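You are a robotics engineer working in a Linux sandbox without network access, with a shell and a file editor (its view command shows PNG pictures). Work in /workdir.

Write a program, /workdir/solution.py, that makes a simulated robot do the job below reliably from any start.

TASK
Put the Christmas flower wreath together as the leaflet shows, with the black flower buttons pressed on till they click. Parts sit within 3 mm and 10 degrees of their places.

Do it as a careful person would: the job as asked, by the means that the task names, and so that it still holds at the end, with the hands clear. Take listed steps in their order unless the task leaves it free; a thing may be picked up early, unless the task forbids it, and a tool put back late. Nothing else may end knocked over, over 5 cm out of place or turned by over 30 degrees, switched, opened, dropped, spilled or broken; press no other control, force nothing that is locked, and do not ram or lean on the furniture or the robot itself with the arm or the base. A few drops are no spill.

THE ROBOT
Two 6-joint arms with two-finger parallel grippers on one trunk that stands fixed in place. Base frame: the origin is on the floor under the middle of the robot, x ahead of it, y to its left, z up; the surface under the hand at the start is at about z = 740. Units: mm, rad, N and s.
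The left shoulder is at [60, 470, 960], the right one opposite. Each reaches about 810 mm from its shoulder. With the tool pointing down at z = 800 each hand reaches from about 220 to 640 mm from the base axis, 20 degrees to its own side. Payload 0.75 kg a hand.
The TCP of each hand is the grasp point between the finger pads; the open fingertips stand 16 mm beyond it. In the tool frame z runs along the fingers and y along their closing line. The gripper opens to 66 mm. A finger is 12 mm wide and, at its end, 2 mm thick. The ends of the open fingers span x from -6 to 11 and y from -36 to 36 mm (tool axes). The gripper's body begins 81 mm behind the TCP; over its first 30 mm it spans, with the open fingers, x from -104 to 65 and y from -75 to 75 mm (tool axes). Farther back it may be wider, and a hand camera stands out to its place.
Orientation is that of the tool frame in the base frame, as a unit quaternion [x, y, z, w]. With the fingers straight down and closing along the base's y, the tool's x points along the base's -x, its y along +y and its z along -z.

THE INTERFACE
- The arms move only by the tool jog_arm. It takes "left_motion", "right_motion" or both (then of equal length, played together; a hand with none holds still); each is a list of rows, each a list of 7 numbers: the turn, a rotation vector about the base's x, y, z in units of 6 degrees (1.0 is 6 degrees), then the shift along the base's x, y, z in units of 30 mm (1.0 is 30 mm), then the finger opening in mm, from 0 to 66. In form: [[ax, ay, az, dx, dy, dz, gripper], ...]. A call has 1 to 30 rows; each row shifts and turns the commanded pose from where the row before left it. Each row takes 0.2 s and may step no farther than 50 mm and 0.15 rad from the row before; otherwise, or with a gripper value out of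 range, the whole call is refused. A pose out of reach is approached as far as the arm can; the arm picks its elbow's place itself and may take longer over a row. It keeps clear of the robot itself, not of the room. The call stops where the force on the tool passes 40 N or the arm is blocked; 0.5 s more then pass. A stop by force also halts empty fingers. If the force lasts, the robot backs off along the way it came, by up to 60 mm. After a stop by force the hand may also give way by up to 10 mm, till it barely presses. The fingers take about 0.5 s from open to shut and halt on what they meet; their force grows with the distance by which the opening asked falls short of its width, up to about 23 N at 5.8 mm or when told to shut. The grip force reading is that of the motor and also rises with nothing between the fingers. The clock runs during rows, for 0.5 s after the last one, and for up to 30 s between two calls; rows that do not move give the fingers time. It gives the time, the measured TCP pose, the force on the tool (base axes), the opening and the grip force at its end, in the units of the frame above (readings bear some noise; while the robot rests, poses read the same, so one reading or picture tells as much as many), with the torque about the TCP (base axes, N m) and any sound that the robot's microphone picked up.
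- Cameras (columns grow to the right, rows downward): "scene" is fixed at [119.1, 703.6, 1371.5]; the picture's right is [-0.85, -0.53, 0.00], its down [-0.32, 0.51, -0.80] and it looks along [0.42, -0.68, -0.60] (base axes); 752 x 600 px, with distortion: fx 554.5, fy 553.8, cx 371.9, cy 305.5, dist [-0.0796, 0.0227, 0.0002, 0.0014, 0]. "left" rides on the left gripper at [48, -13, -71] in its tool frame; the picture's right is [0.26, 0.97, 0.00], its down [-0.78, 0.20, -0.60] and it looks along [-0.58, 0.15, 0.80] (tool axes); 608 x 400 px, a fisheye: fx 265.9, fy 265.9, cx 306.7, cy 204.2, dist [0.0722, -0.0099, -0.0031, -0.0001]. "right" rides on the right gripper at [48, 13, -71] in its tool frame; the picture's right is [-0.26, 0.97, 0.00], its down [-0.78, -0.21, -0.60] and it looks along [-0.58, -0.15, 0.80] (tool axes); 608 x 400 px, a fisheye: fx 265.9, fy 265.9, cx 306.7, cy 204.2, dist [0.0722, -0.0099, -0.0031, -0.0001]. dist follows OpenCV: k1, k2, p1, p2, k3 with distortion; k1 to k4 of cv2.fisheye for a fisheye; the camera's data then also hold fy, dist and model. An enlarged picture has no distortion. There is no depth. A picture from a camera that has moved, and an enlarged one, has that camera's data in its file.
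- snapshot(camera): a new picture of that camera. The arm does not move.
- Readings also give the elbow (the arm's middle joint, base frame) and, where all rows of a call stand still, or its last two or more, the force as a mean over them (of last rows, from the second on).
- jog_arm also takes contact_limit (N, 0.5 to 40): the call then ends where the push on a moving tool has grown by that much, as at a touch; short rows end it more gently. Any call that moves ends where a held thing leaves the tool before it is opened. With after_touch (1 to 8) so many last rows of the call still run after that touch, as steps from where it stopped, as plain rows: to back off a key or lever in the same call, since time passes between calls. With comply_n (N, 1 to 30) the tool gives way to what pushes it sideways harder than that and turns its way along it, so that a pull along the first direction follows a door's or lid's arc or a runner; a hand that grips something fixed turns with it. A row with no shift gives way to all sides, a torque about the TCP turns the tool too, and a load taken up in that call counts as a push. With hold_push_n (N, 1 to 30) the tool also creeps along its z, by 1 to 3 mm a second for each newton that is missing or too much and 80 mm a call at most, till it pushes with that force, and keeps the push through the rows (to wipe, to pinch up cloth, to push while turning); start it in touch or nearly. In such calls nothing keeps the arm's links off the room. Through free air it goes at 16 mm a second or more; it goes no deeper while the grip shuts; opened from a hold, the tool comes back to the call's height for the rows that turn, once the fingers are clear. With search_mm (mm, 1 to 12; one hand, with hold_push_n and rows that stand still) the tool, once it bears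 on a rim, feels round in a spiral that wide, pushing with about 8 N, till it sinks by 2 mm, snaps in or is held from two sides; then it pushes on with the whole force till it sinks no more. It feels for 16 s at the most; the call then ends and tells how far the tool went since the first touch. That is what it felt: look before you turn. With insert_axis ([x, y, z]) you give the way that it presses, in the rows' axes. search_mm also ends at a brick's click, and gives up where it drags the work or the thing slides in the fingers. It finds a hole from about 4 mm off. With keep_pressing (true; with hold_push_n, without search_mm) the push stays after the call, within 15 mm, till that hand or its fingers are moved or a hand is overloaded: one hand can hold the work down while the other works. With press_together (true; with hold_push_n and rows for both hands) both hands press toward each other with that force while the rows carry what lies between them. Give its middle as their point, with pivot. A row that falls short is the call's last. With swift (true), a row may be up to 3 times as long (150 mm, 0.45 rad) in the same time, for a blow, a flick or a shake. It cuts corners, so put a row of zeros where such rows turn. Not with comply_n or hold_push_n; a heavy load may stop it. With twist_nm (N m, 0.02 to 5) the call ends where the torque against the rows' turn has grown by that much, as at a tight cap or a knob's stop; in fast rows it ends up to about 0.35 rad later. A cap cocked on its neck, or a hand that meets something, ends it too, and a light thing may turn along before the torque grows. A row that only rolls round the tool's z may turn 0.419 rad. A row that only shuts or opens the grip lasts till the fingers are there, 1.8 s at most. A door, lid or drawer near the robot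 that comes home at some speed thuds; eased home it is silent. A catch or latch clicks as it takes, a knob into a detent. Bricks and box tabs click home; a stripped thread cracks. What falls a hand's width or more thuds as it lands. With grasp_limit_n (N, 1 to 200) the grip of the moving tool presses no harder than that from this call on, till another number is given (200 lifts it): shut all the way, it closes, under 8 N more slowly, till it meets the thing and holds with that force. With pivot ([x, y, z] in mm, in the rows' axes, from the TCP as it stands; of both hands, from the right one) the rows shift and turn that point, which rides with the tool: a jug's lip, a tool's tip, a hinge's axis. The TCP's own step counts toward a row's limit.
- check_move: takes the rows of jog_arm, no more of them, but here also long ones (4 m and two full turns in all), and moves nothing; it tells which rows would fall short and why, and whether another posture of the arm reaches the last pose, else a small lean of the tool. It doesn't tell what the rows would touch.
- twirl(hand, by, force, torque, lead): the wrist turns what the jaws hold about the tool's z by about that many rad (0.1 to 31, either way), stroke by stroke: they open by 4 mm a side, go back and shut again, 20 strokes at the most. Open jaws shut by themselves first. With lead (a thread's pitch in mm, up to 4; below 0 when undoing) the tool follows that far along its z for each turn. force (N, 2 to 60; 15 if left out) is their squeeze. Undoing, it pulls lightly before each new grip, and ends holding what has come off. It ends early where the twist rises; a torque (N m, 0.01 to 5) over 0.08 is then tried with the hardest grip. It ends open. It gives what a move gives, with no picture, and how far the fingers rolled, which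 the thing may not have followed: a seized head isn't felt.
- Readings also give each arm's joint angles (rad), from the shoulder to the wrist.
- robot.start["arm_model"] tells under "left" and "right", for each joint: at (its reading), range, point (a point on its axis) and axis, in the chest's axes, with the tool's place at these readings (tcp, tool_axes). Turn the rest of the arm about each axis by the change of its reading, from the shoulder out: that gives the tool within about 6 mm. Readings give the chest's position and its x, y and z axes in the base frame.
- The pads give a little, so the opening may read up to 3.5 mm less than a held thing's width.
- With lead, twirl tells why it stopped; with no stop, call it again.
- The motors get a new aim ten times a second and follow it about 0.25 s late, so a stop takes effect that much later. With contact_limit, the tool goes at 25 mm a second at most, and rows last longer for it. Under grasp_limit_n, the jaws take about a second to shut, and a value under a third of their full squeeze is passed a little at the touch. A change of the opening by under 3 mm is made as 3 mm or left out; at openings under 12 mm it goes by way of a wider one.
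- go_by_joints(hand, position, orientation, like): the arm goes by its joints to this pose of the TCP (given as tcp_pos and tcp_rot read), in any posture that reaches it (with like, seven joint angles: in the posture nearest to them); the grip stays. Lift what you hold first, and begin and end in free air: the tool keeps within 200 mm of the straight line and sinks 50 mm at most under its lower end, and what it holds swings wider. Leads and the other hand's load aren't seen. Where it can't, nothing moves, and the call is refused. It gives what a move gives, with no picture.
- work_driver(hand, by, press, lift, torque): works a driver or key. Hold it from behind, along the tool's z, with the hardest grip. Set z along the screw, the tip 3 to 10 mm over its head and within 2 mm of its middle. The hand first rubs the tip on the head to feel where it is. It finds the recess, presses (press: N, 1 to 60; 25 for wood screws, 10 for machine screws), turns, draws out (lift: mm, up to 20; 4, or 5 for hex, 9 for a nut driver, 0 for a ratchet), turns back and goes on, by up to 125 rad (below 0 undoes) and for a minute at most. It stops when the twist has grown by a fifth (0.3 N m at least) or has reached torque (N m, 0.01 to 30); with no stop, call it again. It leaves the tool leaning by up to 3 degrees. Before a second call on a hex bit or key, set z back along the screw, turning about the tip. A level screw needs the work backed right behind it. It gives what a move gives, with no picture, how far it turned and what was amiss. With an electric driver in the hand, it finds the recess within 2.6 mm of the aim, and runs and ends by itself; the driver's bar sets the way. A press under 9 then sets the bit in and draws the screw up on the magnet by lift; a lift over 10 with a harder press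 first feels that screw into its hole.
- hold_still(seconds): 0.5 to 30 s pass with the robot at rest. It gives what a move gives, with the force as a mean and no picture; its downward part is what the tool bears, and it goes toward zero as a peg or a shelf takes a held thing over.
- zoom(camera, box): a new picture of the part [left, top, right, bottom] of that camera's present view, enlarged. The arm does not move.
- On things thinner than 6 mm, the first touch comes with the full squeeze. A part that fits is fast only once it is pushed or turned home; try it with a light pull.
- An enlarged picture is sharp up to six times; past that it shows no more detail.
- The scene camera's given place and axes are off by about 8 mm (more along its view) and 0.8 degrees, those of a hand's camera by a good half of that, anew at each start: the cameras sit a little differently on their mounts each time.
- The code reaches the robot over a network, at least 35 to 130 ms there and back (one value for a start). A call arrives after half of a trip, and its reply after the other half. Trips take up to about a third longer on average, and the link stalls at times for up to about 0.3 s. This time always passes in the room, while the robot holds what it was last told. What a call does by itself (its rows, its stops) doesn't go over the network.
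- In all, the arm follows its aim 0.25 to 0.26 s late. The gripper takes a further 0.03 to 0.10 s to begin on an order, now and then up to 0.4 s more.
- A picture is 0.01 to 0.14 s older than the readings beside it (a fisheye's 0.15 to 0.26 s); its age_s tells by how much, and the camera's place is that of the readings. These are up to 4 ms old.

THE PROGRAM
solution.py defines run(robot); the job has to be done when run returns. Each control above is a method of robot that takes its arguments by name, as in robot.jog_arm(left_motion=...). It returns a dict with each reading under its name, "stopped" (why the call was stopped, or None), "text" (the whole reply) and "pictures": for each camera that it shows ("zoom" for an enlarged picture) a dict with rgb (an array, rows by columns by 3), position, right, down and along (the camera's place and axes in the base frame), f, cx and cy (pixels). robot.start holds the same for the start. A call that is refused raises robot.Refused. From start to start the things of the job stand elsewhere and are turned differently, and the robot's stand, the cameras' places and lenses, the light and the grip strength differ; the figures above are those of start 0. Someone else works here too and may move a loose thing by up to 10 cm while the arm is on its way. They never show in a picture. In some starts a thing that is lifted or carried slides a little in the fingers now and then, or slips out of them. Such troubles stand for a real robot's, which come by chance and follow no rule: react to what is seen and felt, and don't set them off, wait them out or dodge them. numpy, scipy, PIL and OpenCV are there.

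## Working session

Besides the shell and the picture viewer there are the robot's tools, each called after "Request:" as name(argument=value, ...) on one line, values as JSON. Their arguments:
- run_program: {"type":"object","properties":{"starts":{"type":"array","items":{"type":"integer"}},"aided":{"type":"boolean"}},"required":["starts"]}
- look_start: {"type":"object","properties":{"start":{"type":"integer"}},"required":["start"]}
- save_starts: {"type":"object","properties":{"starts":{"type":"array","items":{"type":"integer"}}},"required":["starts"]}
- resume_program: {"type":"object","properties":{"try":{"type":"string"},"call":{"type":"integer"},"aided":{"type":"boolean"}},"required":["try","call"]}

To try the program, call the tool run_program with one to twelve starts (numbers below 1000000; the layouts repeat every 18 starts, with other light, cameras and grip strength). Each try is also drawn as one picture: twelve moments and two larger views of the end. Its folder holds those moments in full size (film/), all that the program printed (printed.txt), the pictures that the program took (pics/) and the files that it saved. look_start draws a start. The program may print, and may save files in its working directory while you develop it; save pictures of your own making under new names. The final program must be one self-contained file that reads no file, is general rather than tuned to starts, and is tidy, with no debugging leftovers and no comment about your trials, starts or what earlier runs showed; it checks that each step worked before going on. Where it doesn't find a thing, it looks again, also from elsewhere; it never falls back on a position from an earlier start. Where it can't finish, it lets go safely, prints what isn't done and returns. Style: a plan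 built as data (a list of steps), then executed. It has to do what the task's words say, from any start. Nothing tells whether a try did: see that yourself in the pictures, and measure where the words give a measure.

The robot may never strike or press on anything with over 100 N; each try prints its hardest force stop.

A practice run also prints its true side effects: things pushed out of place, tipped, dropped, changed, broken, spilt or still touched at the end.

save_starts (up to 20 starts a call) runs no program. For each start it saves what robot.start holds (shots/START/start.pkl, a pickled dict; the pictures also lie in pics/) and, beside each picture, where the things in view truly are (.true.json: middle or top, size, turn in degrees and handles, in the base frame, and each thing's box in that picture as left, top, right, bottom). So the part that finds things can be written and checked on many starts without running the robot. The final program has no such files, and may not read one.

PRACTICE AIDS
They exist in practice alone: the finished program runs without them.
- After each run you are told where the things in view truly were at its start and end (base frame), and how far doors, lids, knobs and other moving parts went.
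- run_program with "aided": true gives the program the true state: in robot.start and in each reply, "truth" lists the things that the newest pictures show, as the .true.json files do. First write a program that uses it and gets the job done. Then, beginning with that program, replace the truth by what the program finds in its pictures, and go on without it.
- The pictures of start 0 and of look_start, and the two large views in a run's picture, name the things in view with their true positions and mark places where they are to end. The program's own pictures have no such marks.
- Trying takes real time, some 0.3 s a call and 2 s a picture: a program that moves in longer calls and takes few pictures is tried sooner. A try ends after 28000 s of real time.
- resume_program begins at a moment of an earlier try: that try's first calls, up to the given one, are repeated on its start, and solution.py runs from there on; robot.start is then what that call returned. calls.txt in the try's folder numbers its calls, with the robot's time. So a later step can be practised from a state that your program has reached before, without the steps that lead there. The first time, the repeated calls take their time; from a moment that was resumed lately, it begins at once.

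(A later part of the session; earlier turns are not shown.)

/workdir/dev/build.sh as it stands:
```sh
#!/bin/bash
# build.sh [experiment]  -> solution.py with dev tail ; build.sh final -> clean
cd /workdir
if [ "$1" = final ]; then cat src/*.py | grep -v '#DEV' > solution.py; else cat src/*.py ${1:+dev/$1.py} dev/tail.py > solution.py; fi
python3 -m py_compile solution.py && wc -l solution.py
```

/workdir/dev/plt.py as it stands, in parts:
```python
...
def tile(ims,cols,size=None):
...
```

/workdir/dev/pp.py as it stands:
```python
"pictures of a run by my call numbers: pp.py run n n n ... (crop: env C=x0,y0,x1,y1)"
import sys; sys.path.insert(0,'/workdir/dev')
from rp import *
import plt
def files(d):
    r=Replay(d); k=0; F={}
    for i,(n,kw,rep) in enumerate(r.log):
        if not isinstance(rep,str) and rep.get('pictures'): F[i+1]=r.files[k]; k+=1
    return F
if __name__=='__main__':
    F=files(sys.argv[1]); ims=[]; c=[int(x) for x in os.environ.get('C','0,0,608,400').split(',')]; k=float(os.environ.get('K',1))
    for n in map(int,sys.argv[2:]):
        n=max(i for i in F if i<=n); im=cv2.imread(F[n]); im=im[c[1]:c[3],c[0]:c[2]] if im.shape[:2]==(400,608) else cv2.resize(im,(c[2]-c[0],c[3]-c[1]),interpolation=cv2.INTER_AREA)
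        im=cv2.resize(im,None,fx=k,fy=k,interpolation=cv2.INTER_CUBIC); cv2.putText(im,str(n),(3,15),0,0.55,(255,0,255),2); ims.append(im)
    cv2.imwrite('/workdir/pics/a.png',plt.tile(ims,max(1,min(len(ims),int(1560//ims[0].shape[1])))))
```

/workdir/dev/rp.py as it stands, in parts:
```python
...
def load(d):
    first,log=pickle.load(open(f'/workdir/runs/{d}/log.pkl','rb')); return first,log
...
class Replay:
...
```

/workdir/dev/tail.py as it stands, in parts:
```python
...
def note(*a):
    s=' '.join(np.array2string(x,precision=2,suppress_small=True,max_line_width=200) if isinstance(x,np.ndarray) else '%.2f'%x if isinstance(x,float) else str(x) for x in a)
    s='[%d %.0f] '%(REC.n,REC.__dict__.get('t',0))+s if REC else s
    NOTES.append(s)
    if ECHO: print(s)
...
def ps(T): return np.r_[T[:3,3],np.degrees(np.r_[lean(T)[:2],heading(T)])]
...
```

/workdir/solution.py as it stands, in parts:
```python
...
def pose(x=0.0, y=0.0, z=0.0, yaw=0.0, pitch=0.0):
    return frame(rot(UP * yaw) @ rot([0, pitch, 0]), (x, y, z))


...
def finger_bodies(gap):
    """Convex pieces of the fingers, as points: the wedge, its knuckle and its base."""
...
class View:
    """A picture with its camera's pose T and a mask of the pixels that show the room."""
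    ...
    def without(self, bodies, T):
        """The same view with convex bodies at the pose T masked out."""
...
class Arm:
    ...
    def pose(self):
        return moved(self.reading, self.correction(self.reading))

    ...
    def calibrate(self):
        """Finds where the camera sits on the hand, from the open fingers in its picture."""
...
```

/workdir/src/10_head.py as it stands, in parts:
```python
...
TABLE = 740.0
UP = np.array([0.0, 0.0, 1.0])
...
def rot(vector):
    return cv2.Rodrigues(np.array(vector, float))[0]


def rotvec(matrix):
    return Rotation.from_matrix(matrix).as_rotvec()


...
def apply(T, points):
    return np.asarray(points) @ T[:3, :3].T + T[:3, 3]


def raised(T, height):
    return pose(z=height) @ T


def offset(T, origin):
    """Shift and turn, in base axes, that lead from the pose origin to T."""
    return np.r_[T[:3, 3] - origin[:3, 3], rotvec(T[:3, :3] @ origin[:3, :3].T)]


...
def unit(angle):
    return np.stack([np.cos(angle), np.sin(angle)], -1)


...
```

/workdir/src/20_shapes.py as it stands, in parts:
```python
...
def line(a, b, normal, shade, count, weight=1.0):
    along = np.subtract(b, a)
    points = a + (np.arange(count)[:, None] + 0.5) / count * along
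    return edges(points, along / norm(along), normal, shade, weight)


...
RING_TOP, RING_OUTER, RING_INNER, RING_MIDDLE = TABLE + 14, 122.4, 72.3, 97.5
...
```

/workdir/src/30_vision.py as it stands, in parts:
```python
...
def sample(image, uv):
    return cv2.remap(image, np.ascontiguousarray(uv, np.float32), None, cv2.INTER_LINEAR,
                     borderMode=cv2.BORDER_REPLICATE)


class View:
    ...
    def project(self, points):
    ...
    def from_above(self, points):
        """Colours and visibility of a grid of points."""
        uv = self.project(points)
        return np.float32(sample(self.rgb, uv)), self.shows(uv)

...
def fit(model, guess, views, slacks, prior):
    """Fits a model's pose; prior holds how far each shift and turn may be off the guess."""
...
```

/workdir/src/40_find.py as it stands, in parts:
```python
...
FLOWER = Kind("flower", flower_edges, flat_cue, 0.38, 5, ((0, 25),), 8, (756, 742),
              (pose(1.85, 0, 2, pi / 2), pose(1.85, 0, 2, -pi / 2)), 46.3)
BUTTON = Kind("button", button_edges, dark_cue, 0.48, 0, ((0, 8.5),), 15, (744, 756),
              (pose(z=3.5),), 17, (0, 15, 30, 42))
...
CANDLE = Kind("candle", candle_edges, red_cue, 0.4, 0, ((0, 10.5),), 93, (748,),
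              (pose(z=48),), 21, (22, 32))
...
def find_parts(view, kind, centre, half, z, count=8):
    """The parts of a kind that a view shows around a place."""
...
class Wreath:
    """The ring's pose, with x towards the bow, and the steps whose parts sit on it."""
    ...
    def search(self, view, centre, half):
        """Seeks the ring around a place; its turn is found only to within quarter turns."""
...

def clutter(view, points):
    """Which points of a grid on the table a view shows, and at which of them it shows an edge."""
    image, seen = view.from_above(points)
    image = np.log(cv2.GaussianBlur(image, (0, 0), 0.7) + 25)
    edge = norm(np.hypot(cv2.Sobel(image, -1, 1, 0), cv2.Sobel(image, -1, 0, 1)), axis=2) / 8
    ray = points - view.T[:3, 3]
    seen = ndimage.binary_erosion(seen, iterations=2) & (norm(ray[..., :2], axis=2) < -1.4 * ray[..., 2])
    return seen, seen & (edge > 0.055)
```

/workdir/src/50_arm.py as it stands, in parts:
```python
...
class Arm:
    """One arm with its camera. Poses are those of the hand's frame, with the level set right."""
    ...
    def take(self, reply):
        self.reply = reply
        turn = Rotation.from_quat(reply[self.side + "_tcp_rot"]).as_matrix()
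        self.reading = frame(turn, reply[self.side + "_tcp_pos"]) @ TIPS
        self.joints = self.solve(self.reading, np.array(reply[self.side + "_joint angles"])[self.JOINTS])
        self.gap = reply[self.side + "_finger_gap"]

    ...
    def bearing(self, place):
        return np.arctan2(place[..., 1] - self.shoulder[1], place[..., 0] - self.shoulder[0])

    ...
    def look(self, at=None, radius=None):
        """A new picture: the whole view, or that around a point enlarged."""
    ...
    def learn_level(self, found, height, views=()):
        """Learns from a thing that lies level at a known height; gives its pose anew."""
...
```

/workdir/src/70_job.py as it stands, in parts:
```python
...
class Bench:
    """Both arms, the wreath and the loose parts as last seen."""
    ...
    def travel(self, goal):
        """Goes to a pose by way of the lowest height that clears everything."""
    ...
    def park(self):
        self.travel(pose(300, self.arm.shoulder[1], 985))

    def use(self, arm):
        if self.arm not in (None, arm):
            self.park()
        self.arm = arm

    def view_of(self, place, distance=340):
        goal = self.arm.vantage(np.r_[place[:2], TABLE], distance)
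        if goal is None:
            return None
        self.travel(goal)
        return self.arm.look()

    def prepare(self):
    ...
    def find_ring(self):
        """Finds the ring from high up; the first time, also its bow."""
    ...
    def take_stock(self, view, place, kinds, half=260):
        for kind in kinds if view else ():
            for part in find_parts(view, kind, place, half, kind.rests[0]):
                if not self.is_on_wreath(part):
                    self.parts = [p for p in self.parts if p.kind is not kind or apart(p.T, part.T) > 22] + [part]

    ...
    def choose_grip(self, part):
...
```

```bash
cd /workdir && grep -n '' runs/018_start0/calls.txt | sed -n '409,412p;437,440p'; cat > dev/x4.py <<'E'
def run(robot):
    a=Arm(robot,'left'); a.opening=0; b=a.bearing(a.reading[:3,3]); R=rot(-UP*b); T0=a.reading
    def step(dr,dz,tag=''):
        d=R.T@[dr,0,dz]; a.take(robot.jog_arm(left_motion=[[0,0,0,*(d/30),0.],[0]*7,[0]*7]))
        e=offset(a.reading,T0)
        note(tag,dr,dz,'pos',R@e[:3],'rot',R@e[3:]*1e3,'F',R@a.reply['left_mean force'],'M',R@a.reply['left_moment'],a.gap,a.reply.get('heard'),a.reply['stopped'])
    step(0,0)
    for k in range(9): step(-1.2,-2.5)
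    for k in range(3): step(-1.5,0)
    for k in range(3): step(1.5,0)
    for k in range(9): step(1.2,2.5)
    for k in range(8): step(0,2)
E
dev/build.sh x4
```

```text
409:409 699.5 s jog_arm
410:410 699.5 s snapshot
411:411 702.6 s jog_arm
412:412 702.7 s snapshot
437:437 745.6 s jog_arm
438:438 745.8 s snapshot
439:439 748.8 s jog_arm
440:440 748.9 s snapshot
1571 solution.py
```

Request:
resume_program(try="018_start0", call=438)

```text
start 0: the program ran to its end; ended at 785 s after 33 calls; force stops 0; side effects: wr button0 is still touched; picture: runs/019_start0/film.png
truly, at the start (base frame, mm): wreath ring middle [527.0, -50.0, 759.0], turned -88.0 degrees; wooden leaf pair middle [363.0, 386.0, 760.0], turned -171.0 degrees; pink wooden flower middle [541.0, 350.0, 760.0], turned 99.0 degrees; holly collar middle [369.0, -314.0, 761.0], turned 131.0 degrees; red battery candle middle [535.0, -248.0, 794.0], turned 101.0 degrees; wooden leaf pair middle [373.0, 323.0, 760.0], turned -171.0 degrees; orange wooden flower middle [455.0, 402.0, 760.0], turned 124.0 degrees; holly collar middle [388.0, -412.0, 761.0], turned 131.0 degrees; red battery candle middle [545.0, -303.0, 794.0], turned 101.0 degrees; wooden leaf pair middle [383.0, 260.0, 760.0], turned -171.0 degrees; teal wooden flower middle [475.0, 275.0, 760.0], turned 149.0 degrees; holly collar middle [458.0, -297.0, 761.0], turned 131.0 degrees; red battery candle middle [556.0, -358.0, 794.0], turned 101.0 degrees; wooden leaf pair middle [393.0, 196.0, 760.0], turned -171.0 degrees; yellow wooden flower middle [559.0, 222.0, 760.0], turned 174.0 degrees; holly collar middle [476.0, -395.0, 761.0], turned 131.0 degrees
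truly, at the end (base frame, mm): wreath ring middle [431.0, 17.0, 759.0], turned -91.0 degrees; wooden leaf pair middle [445.0, 113.0, 758.0], turned 139.0 degrees; pink wooden flower middle [344.0, 19.0, 766.0], turned 179.0 degrees; holly collar middle [369.0, -314.0, 761.0], turned 131.0 degrees; red battery candle middle [535.0, -248.0, 794.0], turned 101.0 degrees; wooden leaf pair middle [345.0, 19.0, 758.0], turned 48.0 degrees; orange wooden flower middle [440.0, -82.0, 766.0], turned -91.0 degrees; holly collar middle [388.0, -412.0, 761.0], turned 131.0 degrees; red battery candle middle [545.0, -303.0, 794.0], turned 101.0 degrees; wooden leaf pair middle [539.0, 14.0, 758.0], turned 49.0 degrees; teal wooden flower middle [538.0, 13.0, 766.0], turned -145.0 degrees; red battery candle middle [556.0, -358.0, 794.0], turned 101.0 degrees; wooden leaf pair middle [440.0, -80.0, 758.0], turned -41.0 degrees; yellow wooden flower middle [444.0, 114.0, 766.0], turned 160.0 degrees; holly collar middle [476.0, -395.0, 761.0], turned 131.0 degrees; red battery candle middle [566.0, -413.0, 794.0], turned 101.0 degrees
```

```bash
cd /workdir && cut -c1-170 runs/019_start0/notes.txt | sed 's/  */ /g'
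```

```text
[1 747] 0 0 pos [-0.08 0.05 -0.5 ] rot [0. 0. 0.] F [ 5.56 -0.61 5.07] M [ 0.03 0.3 -0.02] 13.90 None None
[2 748] -1.20 -2.50 pos [-0.17 0.11 -1.7 ] rot [0. 0. 0.] F [ 5.18 -0.78 7. ] M [0.02 0.39 0.06] 13.90 None None
[3 749] -1.20 -2.50 pos [ 0.15 0.16 -1.81] rot [-0.83 -2.7 -0.02] F [15.73 -0.68 13.04] M [0.03 0.52 0.02] 13.90 None None
[4 750] -1.20 -2.50 pos [ 0.18 0.2 -1.74] rot [-1.57 -9.88 -0.06] F [17.18 -0.85 13.31] M [0.05 0.48 0.01] 13.90 None None
[5 752] -1.20 -2.50 pos [ 0.33 0.3 -1.87] rot [ -0.54 -16.12 -0.09] F [15.78 -0.92 16.17] M [ 0.02 0.58 -0.01] 13.90 None None
[6 753] -1.20 -2.50 pos [ 0.38 0.29 -1.88] rot [ -1.37 -18.82 -0.11] F [15.92 -0.84 17.09] M [0. 0.59 0.02] 13.90 None None
[7 754] -1.20 -2.50 pos [ 0.29 0.19 -1.9 ] rot [ -0.34 -25.06 -0.13] F [16.35 -0.83 17.99] M [0.05 0.57 0.01] 13.90 None None
[8 755] -1.20 -2.50 pos [ 0.24 0.13 -1.92] rot [ -2.01 -30.46 -0.17] F [16.55 -1.27 18.98] M [0.13 0.52 0. ] 13.90 None None
[9 756] -1.20 -2.50 pos [ 0.26 0.04 -2.04] rot [ -1.91 -34.93 -0.19] F [15.06 -0.98 21.3 ] M [ 0.18 0.58 -0.03] 13.90 None None
[10 758] -1.20 -2.50 pos [ 0.26 -0.01 -2.05] rot [ -0.04 -38.47 -0.2 ] F [14.92 -1.27 23.41] M [0.18 0.62 0.04] 13.90 None None
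[11 759] -1.50 0 pos [-0.07 -0.13 -1.97] rot [ -1.71 -43.87 -0.24] F [17.98 -1.96 21.5 ] M [0.24 0.55 0.01] 13.90 None None
[12 760] -1.50 0 pos [-0.81 -0.68 -2.49] rot [ -1.59 -48.39 -1.27] F [19.45 -1.6 20.04] M [0.14 0.4 0.02] 13.90 None None
[13 761] -1.50 0 pos [-0.99 -0.77 -2.51] rot [ -3.26 -53.79 -1.31] F [22.6 -1.76 19.2 ] M [0.17 0.48 0.01] 13.90 None None
[14 762] 1.50 0 pos [-1.13 -0.8 -2.51] rot [ -3.26 -53.79 -1.31] F [ 1.93 -1.86 17.95] M [ 0.11 -0.3 0.05] 13.90 None None
[15 764] 1.50 0 pos [-1.23 -0.87 -2.4 ] rot [ -2.43 -51.09 -1.29] F [-8.36 -0.78 16.66] M [ 0.05 -0.31 0.02] 13.90 None None
[16 765] 1.50 0 pos [-1.25 -0.79 -2.48] rot [ -2.53 -46.62 -1.26] F [-14.5 -1.07 18.85] M [ 0.08 -0.24 0.07] 13.90 None None
[17 766] 1.20 2.50 pos [-1.13 -0.68 -2.37] rot [ -2.64 -42.1 -0.23] F [-13.83 -0.44 17.49] M [ 0.03 -0.27 0. ] 13.90 None None
[18 767] 1.20 2.50 pos [-1.09 -0.46 -2.25] rot [ -0.03 -38.43 -1.92] F [-13.88 -0.5 16.39] M [ 0.02 -0.26 0.03] 13.90 None None
[19 768] 1.20 2.50 pos [-0.89 -0.19 -2.13] rot [ -1.06 -32.2 -1.9 ] F [-12.86 -0.61 14.28] M [ 0.03 -0.3 0.07] 13.90 None None
[20 770] 1.20 2.50 pos [-0.66 -0.12 -1.62] rot [ -0.24 -29.53 -0.15] F [-12.43 -0.29 13.11] M [ 0.01 -0.3 0.05] 13.90 None None
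[21 771] 1.20 2.50 pos [-0.65 0.03 -1.5 ] rot [ -1.27 -23.29 -0.13] F [-13.3 -0.85 11.19] M [ 0.03 -0.3 0.02] 13.90 None None
[22 772] 1.20 2.50 pos [-0.64 0.13 -1.48] rot [ -0.44 -20.59 -0.11] F [-14.06 -0.39 10.02] M [-0.03 -0.33 0.01] 13.90 None None
[23 773] 1.20 2.50 pos [-0.74 0.11 -1.46] rot [ -1.47 -14.35 -0.08] F [-13.94 -1.16 7.09] M [ 0.04 -0.35 -0.02] 13.90 None None
[24 774] 1.20 2.50 pos [-0.86 0.13 -1.43] rot [-0.74 -7.17 -0.04] F [-15.6 -1.03 5.35] M [ 0.07 -0.35 0.03] 13.90 None None
[25 776] 1.20 2.50 pos [-1.02 0.18 -1.41] rot [-0.83 -2.7 -0.02] F [-17.08 -0.51 4.36] M [-0. -0.39 0.03] 13.90 None None
[26 777] 0 2 pos [-1.51 0.23 -1.7 ] rot [0. 0. 0.] F [-13.21 -0.17 2.6 ] M [-0.02 -0.4 0.03] 13.90 None None
[27 778] 0 2 pos [-2.71 0.42 -1.06] rot [-0.2 8.94 0.04] F [-16.85 -0.2 1.87] M [-0.03 -0.41 0.01] 13.90 None None
[28 779] 0 2 pos [-3.2 0.47 -1.05] rot [ 0.64 11.65 0.06] F [-12.33 -0.31 0.98] M [-0.04 -0.35 0.03] 13.90 None None
[29 780] 0 2 pos [-4.13 0.42 -0.93] rot [ 0.54 16.12 0.09] F [-15.69 0.18 0.36] M [-0.04 -0.4 0. ] 13.90 None None
[30 782] 0 2 pos [-4.46 0.46 -0.72] rot [-0.42 17.87 2.82] F [-14.96 -0.12 -0.2 ] M [-0.01 -0.37 0.01] 13.90 None None
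[31 783] 0 2 pos [-4.94 0.62 0.5 ] rot [ 1.25 23.28 2.86] F [-13.75 -0.13 -0.06] M [ 0. -0.22 0.02] 13.90 None None
[32 784] 0 2 pos [-5.17 0.64 0.8 ] rot [ 1.25 23.28 2.86] F [-10.76 -0.66 -1.57] M [-0.01 -0.35 0. ] 13.90 None None
[33 785] 0 2 pos [-5.36 0.73 1.01] rot [ 0.31 25.05 2.86] F [-6.21 0.01 -1.84] M [ 0.01 -0.36 0.03] 13.90 None None
[33 785] cpu 0.13
```

```bash
cd /workdir && python3 - <<'E'
import json,glob,collections
S=collections.Counter()
for f in glob.glob('shots/*/pics/*.true.json'):
    for t in json.load(open(f))['things']:
        if 'button' in t['name'] or 'board' in t['name'] or 'candle' in t['name']: S[(t['name'],tuple(t['size']),t['tilt'],tuple(t['foot_top_z']))]+=1
for k,v in S.items(): print(k,v)
E
cat > dev/x4.py <<'E'
def run(robot):
    print([ (t['name'][:9],t['centre'],t['size'],t['foot_top_z'],t['tilt']) for t in robot.start['truth'] if 'button' in t['name'] or 'pink' in t['name'] or 'ring' in t['name']])
    r=robot.zoom(camera='left',box=[255,100,355,200])
    print([ (t['name'][:9],t['centre'],t['size'],t['foot_top_z'],t['tilt']) for t in r['truth'] if 'button' in t['name']])
E
dev/build.sh x4
```

```text
('red battery candle', (21.0, 21.0, 93.0), 0, (748.0, 841.0)) 342
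1563 solution.py
```

Request:
resume_program(try="018_start0", call=447, aided=true)

```text
start 0: the program ran to its end; ended at 758 s after 1 calls; force stops 1, the hardest at 41 N; side effects: none; picture: runs/020_start0/film.png
truly, at the start (base frame, mm): wreath ring middle [527.0, -50.0, 759.0], turned -88.0 degrees; wooden leaf pair middle [363.0, 386.0, 760.0], turned -171.0 degrees; pink wooden flower middle [541.0, 350.0, 760.0], turned 99.0 degrees; holly collar middle [369.0, -314.0, 761.0], turned 131.0 degrees; red battery candle middle [535.0, -248.0, 794.0], turned 101.0 degrees; wooden leaf pair middle [373.0, 323.0, 760.0], turned -171.0 degrees; orange wooden flower middle [455.0, 402.0, 760.0], turned 124.0 degrees; holly collar middle [388.0, -412.0, 761.0], turned 131.0 degrees; red battery candle middle [545.0, -303.0, 794.0], turned 101.0 degrees; wooden leaf pair middle [383.0, 260.0, 760.0], turned -171.0 degrees; teal wooden flower middle [475.0, 275.0, 760.0], turned 149.0 degrees; holly collar middle [458.0, -297.0, 761.0], turned 131.0 degrees; red battery candle middle [556.0, -358.0, 794.0], turned 101.0 degrees; wooden leaf pair middle [393.0, 196.0, 760.0], turned -171.0 degrees; yellow wooden flower middle [559.0, 222.0, 760.0], turned 174.0 degrees; holly collar middle [476.0, -395.0, 761.0], turned 131.0 degrees
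truly, at the end (base frame, mm): wreath ring middle [434.0, 14.0, 759.0], turned -90.0 degrees; wooden leaf pair middle [444.0, 111.0, 758.0], turned 141.0 degrees; pink wooden flower middle [346.0, 14.0, 766.0], turned -179.0 degrees; holly collar middle [369.0, -314.0, 761.0], turned 131.0 degrees; red battery candle middle [535.0, -248.0, 794.0], turned 101.0 degrees; wooden leaf pair middle [347.0, 14.0, 758.0], turned 49.0 degrees; orange wooden flower middle [445.0, -84.0, 766.0], turned -90.0 degrees; holly collar middle [388.0, -412.0, 761.0], turned 131.0 degrees; red battery candle middle [545.0, -303.0, 794.0], turned 101.0 degrees; wooden leaf pair middle [542.0, 15.0, 758.0], turned 50.0 degrees; teal wooden flower middle [540.0, 14.0, 766.0], turned -143.0 degrees; holly collar middle [458.0, -297.0, 761.0], turned 131.0 degrees; red battery candle middle [556.0, -358.0, 794.0], turned 101.0 degrees; wooden leaf pair middle [445.0, -83.0, 758.0], turned -39.0 degrees; yellow wooden flower middle [443.0, 112.0, 766.0], turned 162.0 degrees; holly collar middle [476.0, -395.0, 761.0], turned 131.0 degrees
[('wreath ri', [434.0, 14.0, 759.0], [245.0, 267.0, 37.0], [740.0, 777.0], 0), ('pink wood', [346.0, 14.0, 766.0], [47.0, 48.0, 8.0], [762.0, 770.0], 0)]
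[]
```

```bash
cd /workdir && ls runs/020_start0/pics | tail -4; cat > dev/t5.py <<'E'
import sys; sys.path.insert(0,'/workdir/dev')
from rp import *
import plt,solution as S
from solution import *
def state(d,upto,side='left',cal=None):
    "arm and views by call number (no level correction)"
    r=Replay(d); arms={s:Arm(r,s) for s in('left','right')}; V={}
    while r.i<min(len(r.log),upto):
        n,k,rep=r.log[r.i]
        if n in('snapshot','zoom'):
            a=arms[k['camera']]
            if a.lens is None: a.grip=lambda o:None; a.calibrate()
            else:
                p=getattr(r,n)()['pictures']; p=p.get('zoom') or p[k['camera']]
                V[r.i]=(a.pose,a.gap,View(p,a.pose@a.mount).without(finger_bodies(a.gap),a.pose))
        else:
            r.i+=1
            if not isinstance(rep,str):
                for a in arms.values(): a.take(rep)
    return arms,V
E
python3 - <<'E'
import cv2,glob,numpy as np
f=sorted(glob.glob('/workdir/runs/020_start0/pics/*zoom*.png'))[-1]; im=cv2.imread(f); print(im.shape)
cv2.imwrite('/workdir/pics/a.png',np.uint8(255*(im/255.)**0.5))
E
```

```text
501_left.json
501_left.png
502_zoom.json
502_zoom.png
(608, 608, 3)
```

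View /workdir/pics/a.png

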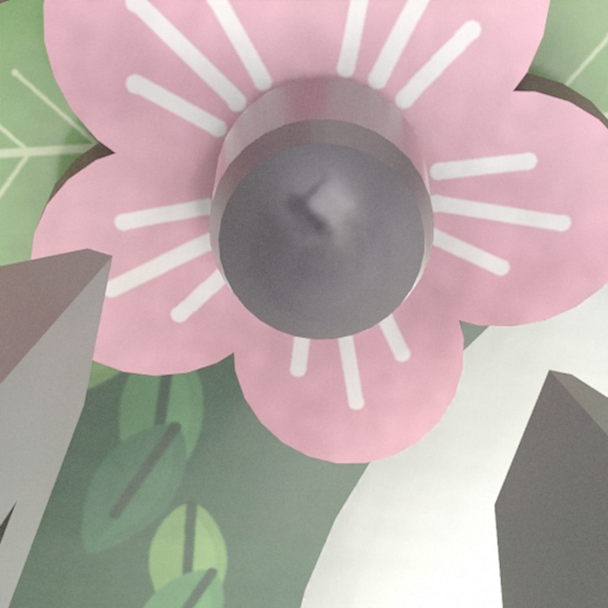

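```bash
cd /workdir && cat > dev/t6.py <<'E'
from t5 import *
from scipy.optimize import least_squares
arms,V=state('018_start0',82); a=arms['left']
r=Replay('020_start0'); p=r.zoom()['pictures']['zoom']; v=View(p,a.pose@a.mount).without(finger_bodies(a.gap),a.pose)
w=V[81][2]
P=find_parts(w,FLOWER,a.pose[:2,3],30,762,3); T=P[0].T
f=fit(flower_edges,T,[v],(2,1,.5,.3,.2,.1),(3,3,3,.03,.03,.1)); print(ps(f.T),f.quality); T=f.T@pose(z=8)
im=cv2.resize(np.uint8(255*(v.rgb[:,:,::-1]/255.)**.5),None,fx=2,fy=2)
def ring(x,y,r,z,n=400): u=unit(np.arange(n)*2*pi/n); return v.project(apply(T,np.c_[x+r*u[:,0],y+r*u[:,1],np.full(n,z)]))
# hand-picked image points
base=[(322,77),(270,87),(235,115),(375,91),(405,118)]
wall=[(322,120),(262,135),(380,140),(210,225),(433,232),(228,170),(418,178)]
dome=[(322,143),(219,240),(424,238),(322,338),(250,172),(395,172),(250,310),(392,312)]
def res(q):
    o=[]
    for pts,(r,z) in((base,(q[2],0)),(wall,(q[2],q[3])),(dome,(q[4],q[5]))):
        c=ring(q[0],q[1],r,z,3000); o+=[norm(c-p,axis=1).min()*np.sign(cv2.pointPolygonTest(np.float32(c),tuple(map(float,p)),False)+.1) for p in pts]
    return o
s=least_squares(res,[0,0,8,9,7.2,12],diff_step=None,x_scale=1,jac=lambda q:np.array([(np.array(res(q+.05*e))-res(q-.05*e))/.1 for e in np.eye(6)]).T); print(s.x.round(2),np.round(s.fun,1))
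E
cd dev && python3 t6.py
```

```text
[ 3.47635774e+02  1.09221174e+01  7.61174041e+02 -3.69425168e-01
 -1.03673090e+00  3.60484540e+01] 0.7331958168777942
[-0.13  0.26  8.   10.29  7.22 12.45] [ 1.7 -1.1 -2.6  0.6  0.1 -1.1 -2.   2.3  0.7 -0.8  0.7  1.3 -0.1  0.5
 -0.9  0.3  1.2 -0.9  0.9 -1. ]
```

```bash
cd /workdir && cat > dev/x4.py <<'E'
def run(robot):
    b=Bench(robot); b.prepare(); a=b.arm
    b.take_stock(b.view_of((540,120)),(540,120),[BUTTON]); b.take_stock(b.view_of((340,200)),(340,200),[BUTTON])
    for p in [p for p in b.parts if p.kind is BUTTON]:
        note('BUTTON',ps(p.T)); T=pose(*p.T[:2,3],744)@b.choose_grip(p)
        b.travel(raised(T,50)); v=a.look(); q=find_parts(v,BUTTON,p.T[:2,3],25,744,2); c=apply(q[0].T if q else p.T,(0,0,7)); note('at',c); a.look(c,22)
    b.use(b.arms['right']); b.find_ring(); a=b.arm
    for p in [p for p in b.parts if p.kind is CANDLE][:2]:
        note('CANDLE',ps(p.T)); T=pose(*p.T[:2,3],748)@b.choose_grip(p)
        b.travel(raised(T,85)); a.look(); a.look(apply(p.T,(0,0,55)),60)
    b.park()
E
dev/build.sh x4
```

```text
1570 solution.py
```

Request:
run_program(starts=[15,28])

```text
start 15: the program ran to its end; ended at 57 s after 33 calls; force stops 0; side effects: none; picture: runs/021_start15/film.png
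truly, at the start (base frame, mm): wreath ring middle [438.0, 117.0, 759.0], turned -177.0 degrees; wooden leaf pair middle [358.0, 517.0, 760.0], turned -178.0 degrees; pink wooden flower middle [530.0, 461.0, 760.0], turned 92.0 degrees; holly collar middle [358.0, -123.0, 761.0], turned 109.0 degrees; red battery candle middle [537.0, -122.0, 794.0], turned 79.0 degrees; wooden leaf pair middle [361.0, 453.0, 760.0], turned -178.0 degrees; orange wooden flower middle [451.0, 522.0, 760.0], turned 117.0 degrees; holly collar middle [340.0, -221.0, 761.0], turned 109.0 degrees; red battery candle middle [526.0, -177.0, 794.0], turned 79.0 degrees; wooden leaf pair middle [363.0, 389.0, 760.0], turned -178.0 degrees; teal wooden flower middle [456.0, 394.0, 760.0], turned 142.0 degrees; holly collar middle [447.0, -140.0, 761.0], turned 109.0 degrees; red battery candle middle [516.0, -232.0, 794.0], turned 79.0 degrees; wooden leaf pair middle [365.0, 325.0, 760.0], turned -178.0 degrees; yellow wooden flower middle [534.0, 332.0, 760.0], turned 167.0 degrees; holly collar middle [428.0, -238.0, 761.0], turned 109.0 degrees
truly, at the end (base frame, mm): wreath ring middle [438.0, 117.0, 759.0], turned -177.0 degrees; wooden leaf pair middle [358.0, 517.0, 760.0], turned -178.0 degrees; pink wooden flower middle [530.0, 461.0, 760.0], turned 92.0 degrees; holly collar middle [358.0, -123.0, 761.0], turned 109.0 degrees; red battery candle middle [537.0, -122.0, 794.0], turned 79.0 degrees; wooden leaf pair middle [361.0, 453.0, 760.0], turned -178.0 degrees; orange wooden flower middle [451.0, 522.0, 760.0], turned 117.0 degrees; holly collar middle [340.0, -221.0, 761.0], turned 109.0 degrees; red battery candle middle [526.0, -177.0, 794.0], turned 79.0 degrees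; wooden leaf pair middle [363.0, 389.0, 760.0], turned -178.0 degrees; teal wooden flower middle [456.0, 394.0, 760.0], turned 142.0 degrees; holly collar middle [447.0, -140.0, 761.0], turned 109.0 degrees; red battery candle middle [516.0, -232.0, 794.0], turned 79.0 degrees; wooden leaf pair middle [365.0, 325.0, 760.0], turned -178.0 degrees; yellow wooden flower middle [534.0, 332.0, 760.0], turned 167.0 degrees; holly collar middle [428.0, -238.0, 761.0], turned 109.0 degrees
Traceback (most recent call last):
  File "solution.py", line 1561, in run
    try: _run(REC)
         ~~~~^^^^^
  File "solution.py", line 1520, in run
    note('BUTTON',ps(p.T)); T=pose(*p.T[:2,3],744)@b.choose_grip(p)
                                                   ~~~~~~~~~~~~~^^^
  File "solution.py", line 1319, in choose_grip
    raise Trouble(f"the {kind.name} is out of reach")
<run_path>.Trouble: the button is out of reach

start 28: the program ran to its end; ended at 54 s after 34 calls; force stops 0; side effects: none; picture: runs/021_start28/film.png
truly, at the start (base frame, mm): wreath ring middle [512.0, 94.0, 759.0], turned -12.0 degrees; wooden leaf pair middle [350.0, 526.0, 760.0], turned -180.0 degrees; pink wooden flower middle [520.0, 464.0, 760.0], turned 90.0 degrees; holly collar middle [329.0, -144.0, 761.0], turned 118.0 degrees; red battery candle middle [506.0, -117.0, 794.0], turned 88.0 degrees; wooden leaf pair middle [350.0, 462.0, 760.0], turned -180.0 degrees; orange wooden flower middle [443.0, 528.0, 760.0], turned 115.0 degrees; holly collar middle [325.0, -244.0, 761.0], turned 118.0 degrees; red battery candle middle [503.0, -173.0, 794.0], turned 88.0 degrees; wooden leaf pair middle [350.0, 398.0, 760.0], turned -180.0 degrees; teal wooden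 flower middle [443.0, 399.0, 760.0], turned 140.0 degrees; holly collar middle [419.0, -148.0, 761.0], turned 118.0 degrees; red battery candle middle [501.0, -229.0, 794.0], turned 88.0 degrees; wooden leaf pair middle [350.0, 334.0, 760.0], turned -180.0 degrees; yellow wooden flower middle [518.0, 335.0, 760.0], turned 165.0 degrees; holly collar middle [415.0, -248.0, 761.0], turned 118.0 degrees
truly, at the end (base frame, mm): wreath ring middle [512.0, 94.0, 759.0], turned -12.0 degrees; wooden leaf pair middle [350.0, 526.0, 760.0], turned -180.0 degrees; pink wooden flower middle [520.0, 464.0, 760.0], turned 90.0 degrees; holly collar middle [329.0, -144.0, 761.0], turned 118.0 degrees; red battery candle middle [506.0, -117.0, 794.0], turned 88.0 degrees; wooden leaf pair middle [350.0, 462.0, 760.0], turned -180.0 degrees; orange wooden flower middle [443.0, 528.0, 760.0], turned 115.0 degrees; holly collar middle [325.0, -244.0, 761.0], turned 118.0 degrees; red battery candle middle [503.0, -173.0, 794.0], turned 88.0 degrees; wooden leaf pair middle [350.0, 398.0, 760.0], turned -180.0 degrees; teal wooden flower middle [443.0, 399.0, 760.0], turned 140.0 degrees; holly collar middle [419.0, -148.0, 761.0], turned 118.0 degrees; red battery candle middle [501.0, -229.0, 794.0], turned 88.0 degrees; wooden leaf pair middle [350.0, 334.0, 760.0], turned -180.0 degrees; yellow wooden flower middle [518.0, 335.0, 760.0], turned 165.0 degrees; holly collar middle [415.0, -248.0, 761.0], turned 118.0 degrees
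Traceback (most recent call last):
  File "solution.py", line 1561, in run
    try: _run(REC)
         ~~~~^^^^^
  File "solution.py", line 1520, in run
    note('BUTTON',ps(p.T)); T=pose(*p.T[:2,3],744)@b.choose_grip(p)
                                                   ~~~~~~~~~~~~~^^^
  File "solution.py", line 1319, in choose_grip
    raise Trouble(f"the {kind.name} is out of reach")
<run_path>.Trouble: the button is out of reach
```

```bash
cd /workdir && grep -h 'BUTTON\|found button\| at ' runs/021_start*/notes.txt | cut -c1-100
```

```text
[24 42] found button None [577.42 397.11 740.71  -0.06  -0.17   0.  ] 0.96
[24 42] found button None [476.2  595.19 739.66   0.09  -0.02   0.  ] 1.00
[24 42] found button None [451.88 461.37 740.1    0.14  -0.01   0.  ] 1.00
[26 45] found button None [574.88 394.93 740.45   0.16  -0.02  -0.  ] 0.94
[26 45] found button None [823.16 387.3  749.76   0.03  -0.     0.  ] 0.69
[26 45] found button None [843.13 241.87 748.39  -0.06  -0.     0.  ] 0.86
[26 45] found button None [447.9  459.69 744.3   -0.01  -0.01  -0.  ] 1.00
[28 49] found button None [743.77 -14.21 744.07   0.03  -0.03  -0.  ] 0.55
[28 49] found button None [569.43 394.79 746.12   0.06   0.05   0.  ] 0.96
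[30 51] found button None [570.62 402.45 743.     0.     0.01  -0.  ] 0.83
[30 51] BUTTON [476.2  595.19 739.66   0.09  -0.02   0.  ]
[32 56] found button None [485.39 594.05 734.89   0.14  -0.06  -0.  ] 0.95
[32 56] at [485.39 594.03 741.88]
[33 56] BUTTON [823.16 387.3  749.76   0.03  -0.     0.  ]
    note('BUTTON',ps(p.T)); T=pose(*p.T[:2,3],744)@b.choose_grip(p)
[22 38] found button None [423.87 458.58 740.44   0.15  -0.09  -0.  ] 0.88
[22 38] found button None [582.03 319.   736.86  -0.07  -0.2   -0.  ] 0.99
[22 38] found button None [323.53 279.36 734.71  -0.17   0.22   0.  ] 1.00
[24 41] found button None [581.7  320.44 733.97   0.04  -0.3    0.  ] 0.99
[26 44] found button None [748.24 -86.19 745.2   -0.01   0.01   0.  ] 0.56
[26 44] found button None [724.06 -54.36 744.     0.02  -0.03  -0.  ] 0.56
[28 47] found button None [430.45 459.69 745.49  -0.03  -0.09   0.  ] 0.94
[28 47] found button None [441.02  42.4  742.84   0.03  -0.03  -0.  ] 0.51
[28 47] BUTTON [323.53 279.36 734.71  -0.17   0.22   0.  ]
[30 50] found button None [328.87 279.74 736.93  -0.09   0.04   0.  ] 0.97
[30 50] at [328.88 279.75 743.93]
[31 50] BUTTON [581.7  320.44 733.97   0.04  -0.3    0.  ]
[33 54] found button None [579.27 321.29 737.92  -0.1    0.16   0.  ] 0.87
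[33 54] at [579.29 321.3  744.92]
[34 54] BUTTON [748.24 -86.19 745.2   -0.01   0.01   0.  ]
    note('BUTTON',ps(p.T)); T=pose(*p.T[:2,3],744)@b.choose_grip(p)
```

```bash
cd /workdir && C=0,0,608,400 K=1.28 python3 dev/pp.py 021_start15 13 28; cp pics/a.png pics/b.png; C=0,0,400,400 python3 dev/pp.py 021_start15 33;  cp pics/a.png pics/c.png; C=0,0,400,400 python3 dev/pp.py 021_start28 31 34; python3 -c "
import cv2,numpy as np
a,b,c=[cv2.imread('pics/%s.png'%x) for x in 'abc']; r=np.hstack([a,c]); o=np.zeros((b.shape[0]+400,b.shape[1],3),np.uint8); o[:b.shape[0]]=b; o[b.shape[0]:,:1200]=r; cv2.imwrite('pics/a.png',o)"
```

```text
(no output)
```

View /workdir/pics/a.png

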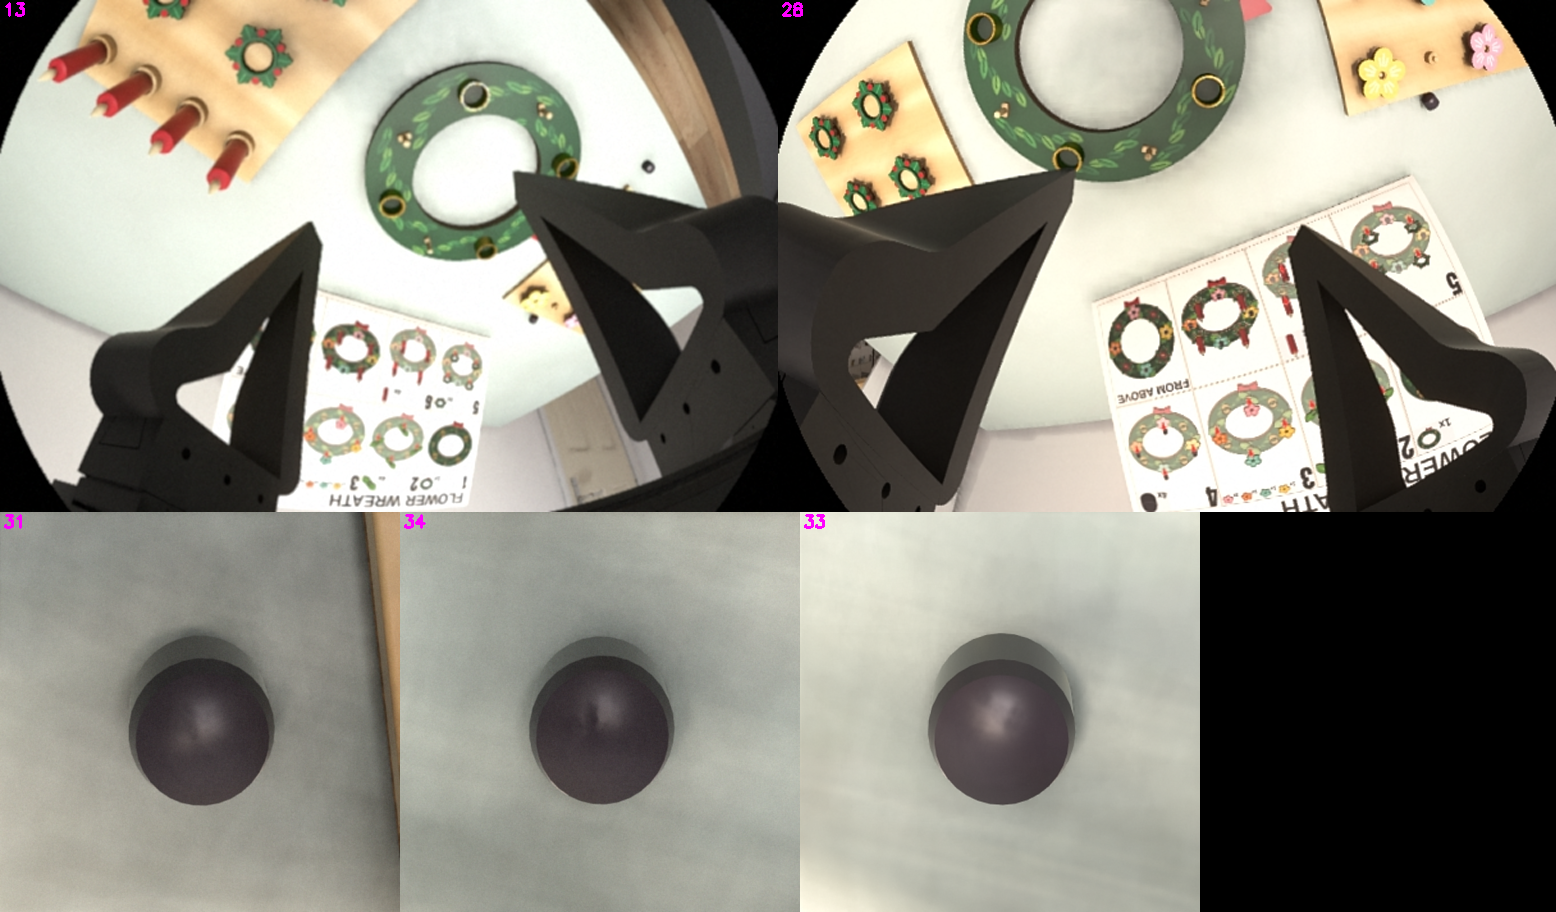

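```bash
cd /workdir && python3 - <<'E'
import cv2,json,numpy as np
im=cv2.imread('shots/0/pics/000_scene.png'); c=cv2.resize(im[85:325,170:400],None,fx=3.5,fy=3.5,interpolation=cv2.INTER_CUBIC); cv2.imwrite('pics/a.png',c)
E
```

```text
(no output)
```

View /workdir/pics/a.png

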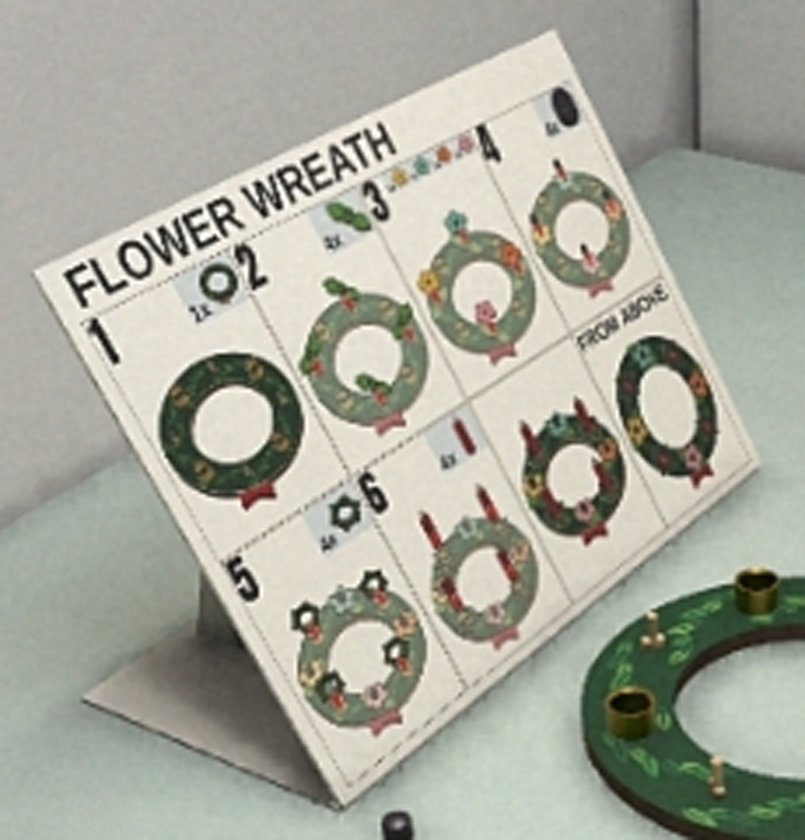

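```bash
cd /workdir && cat > dev/t7.py <<'E'
from t5 import *
import pickle
from scipy.optimize import least_squares
st=pickle.load(open('/workdir/shots/0/start.pkl','rb')); p=st['pictures']['scene']
K=np.array([[p['f'],0,p['cx']],[0,p['fy'],p['cy']],[0,0,1]]); R=np.array([p['right'],p['down'],p['along']])
def proj(X): return cv2.projectPoints(np.float64(X),rotvec(R),-R@np.array(p['position']),K,np.array(p['dist']))[0].reshape(-1,2)
uv=(np.array([(33,271),(554,29),(343,806),(762,468)])+.5)/3.5-.5+(170,85)
def T(q): return pose(q[0],q[1],741,q[2],q[3])
def res(q): return (proj(apply(T(q),[(0,q[4]/2,q[5]),(0,-q[4]/2,q[5]),(0,q[4]/2,0),(0,-q[4]/2,0)]))-uv).ravel()
s=least_squares(res,[700,0,0,.5,350,280]); q=s.x; print(q.round(2),np.degrees(q[2:4]),s.fun.round(1))
y,z=np.meshgrid(np.arange(200,-200,-.5),np.arange(300,-20,-.5)); P=apply(T(q),np.dstack([0*y,y,z]).reshape(-1,3))
im=sample(p['rgb'],proj(P).reshape(y.shape+(2,)))[:,:,::-1].copy()
for a in range(-200,200,50): cv2.line(im,((200-a)*2,0),((200-a)*2,640),(255,0,0))
for a in range(0,300,50): cv2.line(im,(0,(300-a)*2),(800,(300-a)*2),(255,0,0))
cv2.imwrite('/workdir/pics/a.png',im)
E
cd dev; python3 t7.py
```

```text
[ 7.0848e+02 -9.7780e+01  1.0000e-02  5.3000e-01  4.4283e+02  3.1098e+02] [ 0.7943658  30.25356741] [-0.2 -0.9  0.2  1.2  0.2  0.6 -0.3 -0.8]
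```

View /workdir/pics/a.png

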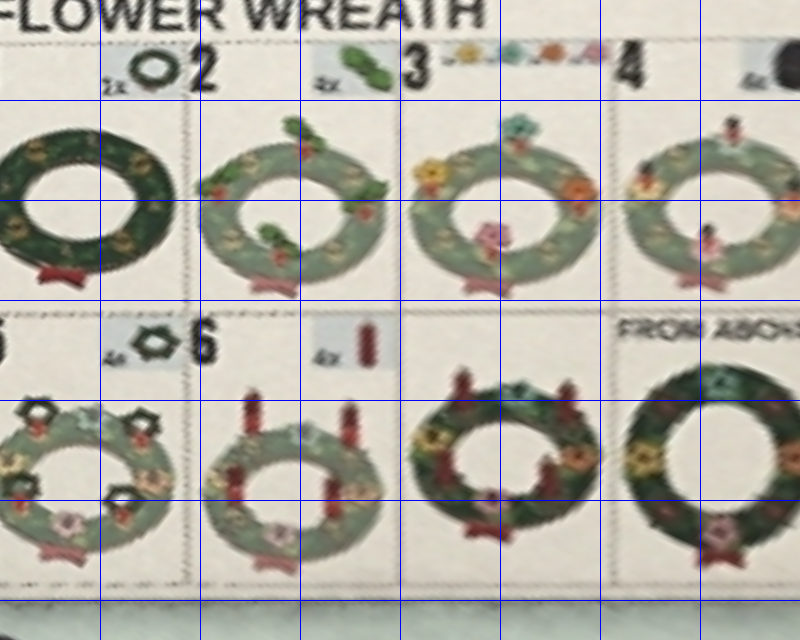

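```bash
cd /workdir && python3 - <<'E'
p='src/40_find.py'; s=open(p).read()
a=s.index('def clutter(')
s=s[:a]+'''class Leaflet:
    """The leaflet on its stand: in the way of the hands, and full of pictures of the parts."""

    HALF, HEIGHT, LEAN = 222, 311, radians(30)
    RINGS = [(160, 199), (53, 193), (-53, 193), (-160, 193), (160, 58), (53, 53), (-53, 70), (-160, 71)]

    def __init__(self, views):
        ellipse = unit(np.arange(8) * pi / 4) * (38, 29)
        pattern = np.r_[ellipse, 0.35 * ellipse[::2], 1.75 * ellipse[1::2]]
        spots = (np.array(self.RINGS)[:, None] + pattern).reshape(-1, 2)
        self.spots = apply(pose(z=TABLE, pitch=self.LEAN), np.c_[np.zeros(len(spots)), spots])
        self.paper = np.tile(np.repeat([-1.0, 1.0], 8), len(self.RINGS))
        best = np.array([720, 0, 0.0])
        for steps, counts in (((10, 10, 0.07), (22, 35, 5)), ((3, 3, 0.02), (4, 4, 4))):
            ticks = np.meshgrid(*[np.arange(-n, n + 1) * step for step, n in zip(steps, counts)])
            guesses = best + np.stack(ticks, -1).reshape(-1, 3)
            scores = self.likeness(views, guesses)
            best, self.score = guesses[scores.argmax()], scores.max()
        self.T = pose(best[0], best[1], TABLE, best[2])
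        note('leaflet',best,self.score)  #DEV

    def likeness(self, views, guesses):
        """For rows of x, y and yaw: how much lighter the paper shows than the printed rings."""
        xy = (self.spots[:, :2] @ (1, 1j)) * np.exp(1j * guesses[:, 2:]) + (guesses[:, :2] @ (1, 1j))[:, None]
        points = np.dstack([xy.real, xy.imag, np.broadcast_to(self.spots[:, 2], xy.shape)])
        total, count = 0, 0
        for view in views:
            image, seen = view.from_above(points)
            light = np.log(image[..., 2] + 25).reshape(len(guesses), -1, 16)
            seen = seen.reshape(light.shape)
            mean = (light * seen).sum(2, keepdims=True) / (seen.sum(2, keepdims=True) + 1e-9)
            total += (np.tanh(8 * (light - mean)) * seen).reshape(len(guesses), -1) @ self.paper
            count += seen.sum((1, 2))
        return total / (count + 60)

    def bodies(self):
        top = self.HEIGHT * unit(pi / 2 - self.LEAN)
        return [np.array([(k * top[0], y, k * top[1]) for k in np.linspace(0, 1, 8)
                          for y in np.linspace(-self.HALF - 8, self.HALF + 8, 8)])]

    def posts(self):
        return [(*apply(self.T, (x + 18, y, 0))[:2], 20, TABLE + (x + 10) / np.tan(self.LEAN))
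                for x in range(0, 160, 20) for y in np.linspace(14 - self.HALF, self.HALF - 14, 18)]


'''+s[a:]
open(p,'w').write(s)
E
dev/build.sh; cat > dev/t8.py <<'E'
from t5 import *
import time
ims=[]
for d in sys.argv[1:]:
    r=Replay(d); arms={s:Arm(r,s) for s in('left','right')}; V=[]; W=Wreath()
    while r.i<len(r.log):
        n,k,rep=r.log[r.i]
        if n=='snapshot':
            a=arms[k['camera']]
            if a.lens is None: a.grip=lambda o:None; a.calibrate()
            else:
                v=a.look(); f=W.search(v,(470,20),200)
                if f and f.support>400 and not any(s==a.side for s,_ in V) and a.pose[2,3]>900 and abs(a.pose[1,3])<150: a.learn_level(f,RING_TOP,[v]); V.append((a.side,v))
        elif n=='zoom': r.zoom()
        else:
            r.i+=1
            for a in arms.values(): a.take(rep)
    for side,v in V:
        t=time.time(); L=Leaflet([v]); print(d,side,S.NOTES[-1],round(time.time()-t,1))
        y,z=np.meshgrid(np.arange(230,-230,-1.5),np.arange(320,-20,-1.5)); ims.append(np.uint8(v.from_above(apply(L.T@pose(pitch=L.LEAN),np.dstack([0*y,y,z])))[0])[:,:,::-1])
cv2.imwrite('/workdir/pics/a.png',plt.tile(ims,5))
E
cd dev; python3 t8.py 013_start0 013_start5 013_start9 013_start12 021_start15 021_start28 016_start0 017_start0
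```

```text
1604 solution.pyTraceback (most recent call last):
  File "/workdir/dev/t8.py", line 19, in <module>
    t=time.time(); L=Leaflet([v]); print(d,side,S.NOTES[-1],round(time.time()-t,1))
                     ~~~~~~~^^^^^
  File "/workdir/solution.py", line 689, in __init__
    scores = self.likeness(views, guesses)
  File "/workdir/solution.py", line 700, in likeness
    image, seen = view.from_above(points)
                  ~~~~~~~~~~~~~~~^^^^^^^^
  File "/workdir/solution.py", line 381, in from_above
    return np.float32(sample(self.rgb, uv)), self.shows(uv)
                      ~~~~~~^^^^^^^^^^^^^^
  File "/workdir/solution.py", line 329, in sample
    return cv2.remap(image, np.ascontiguousarray(uv, np.float32), None, cv2.INTER_LINEAR,
           ~~~~~~~~~^^^^^^^^^^^^^^^^^^^^^^^^^^^^^^^^^^^^^^^^^^^^^^^^^^^^^^^^^^^^^^^^^^^^^
                     borderMode=cv2.BORDER_REPLICATE)
                     ^^^^^^^^^^^^^^^^^^^^^^^^^^^^^^^^
cv2.error: OpenCV(4.12.0) /io/opencv/modules/imgproc/src/imgwarp.cpp:1713: error: (-215:Assertion failed) dst.cols < SHRT_MAX && dst.rows < SHRT_MAX && src.cols < SHRT_MAX && src.rows < SHRT_MAX in function 'remap'
```

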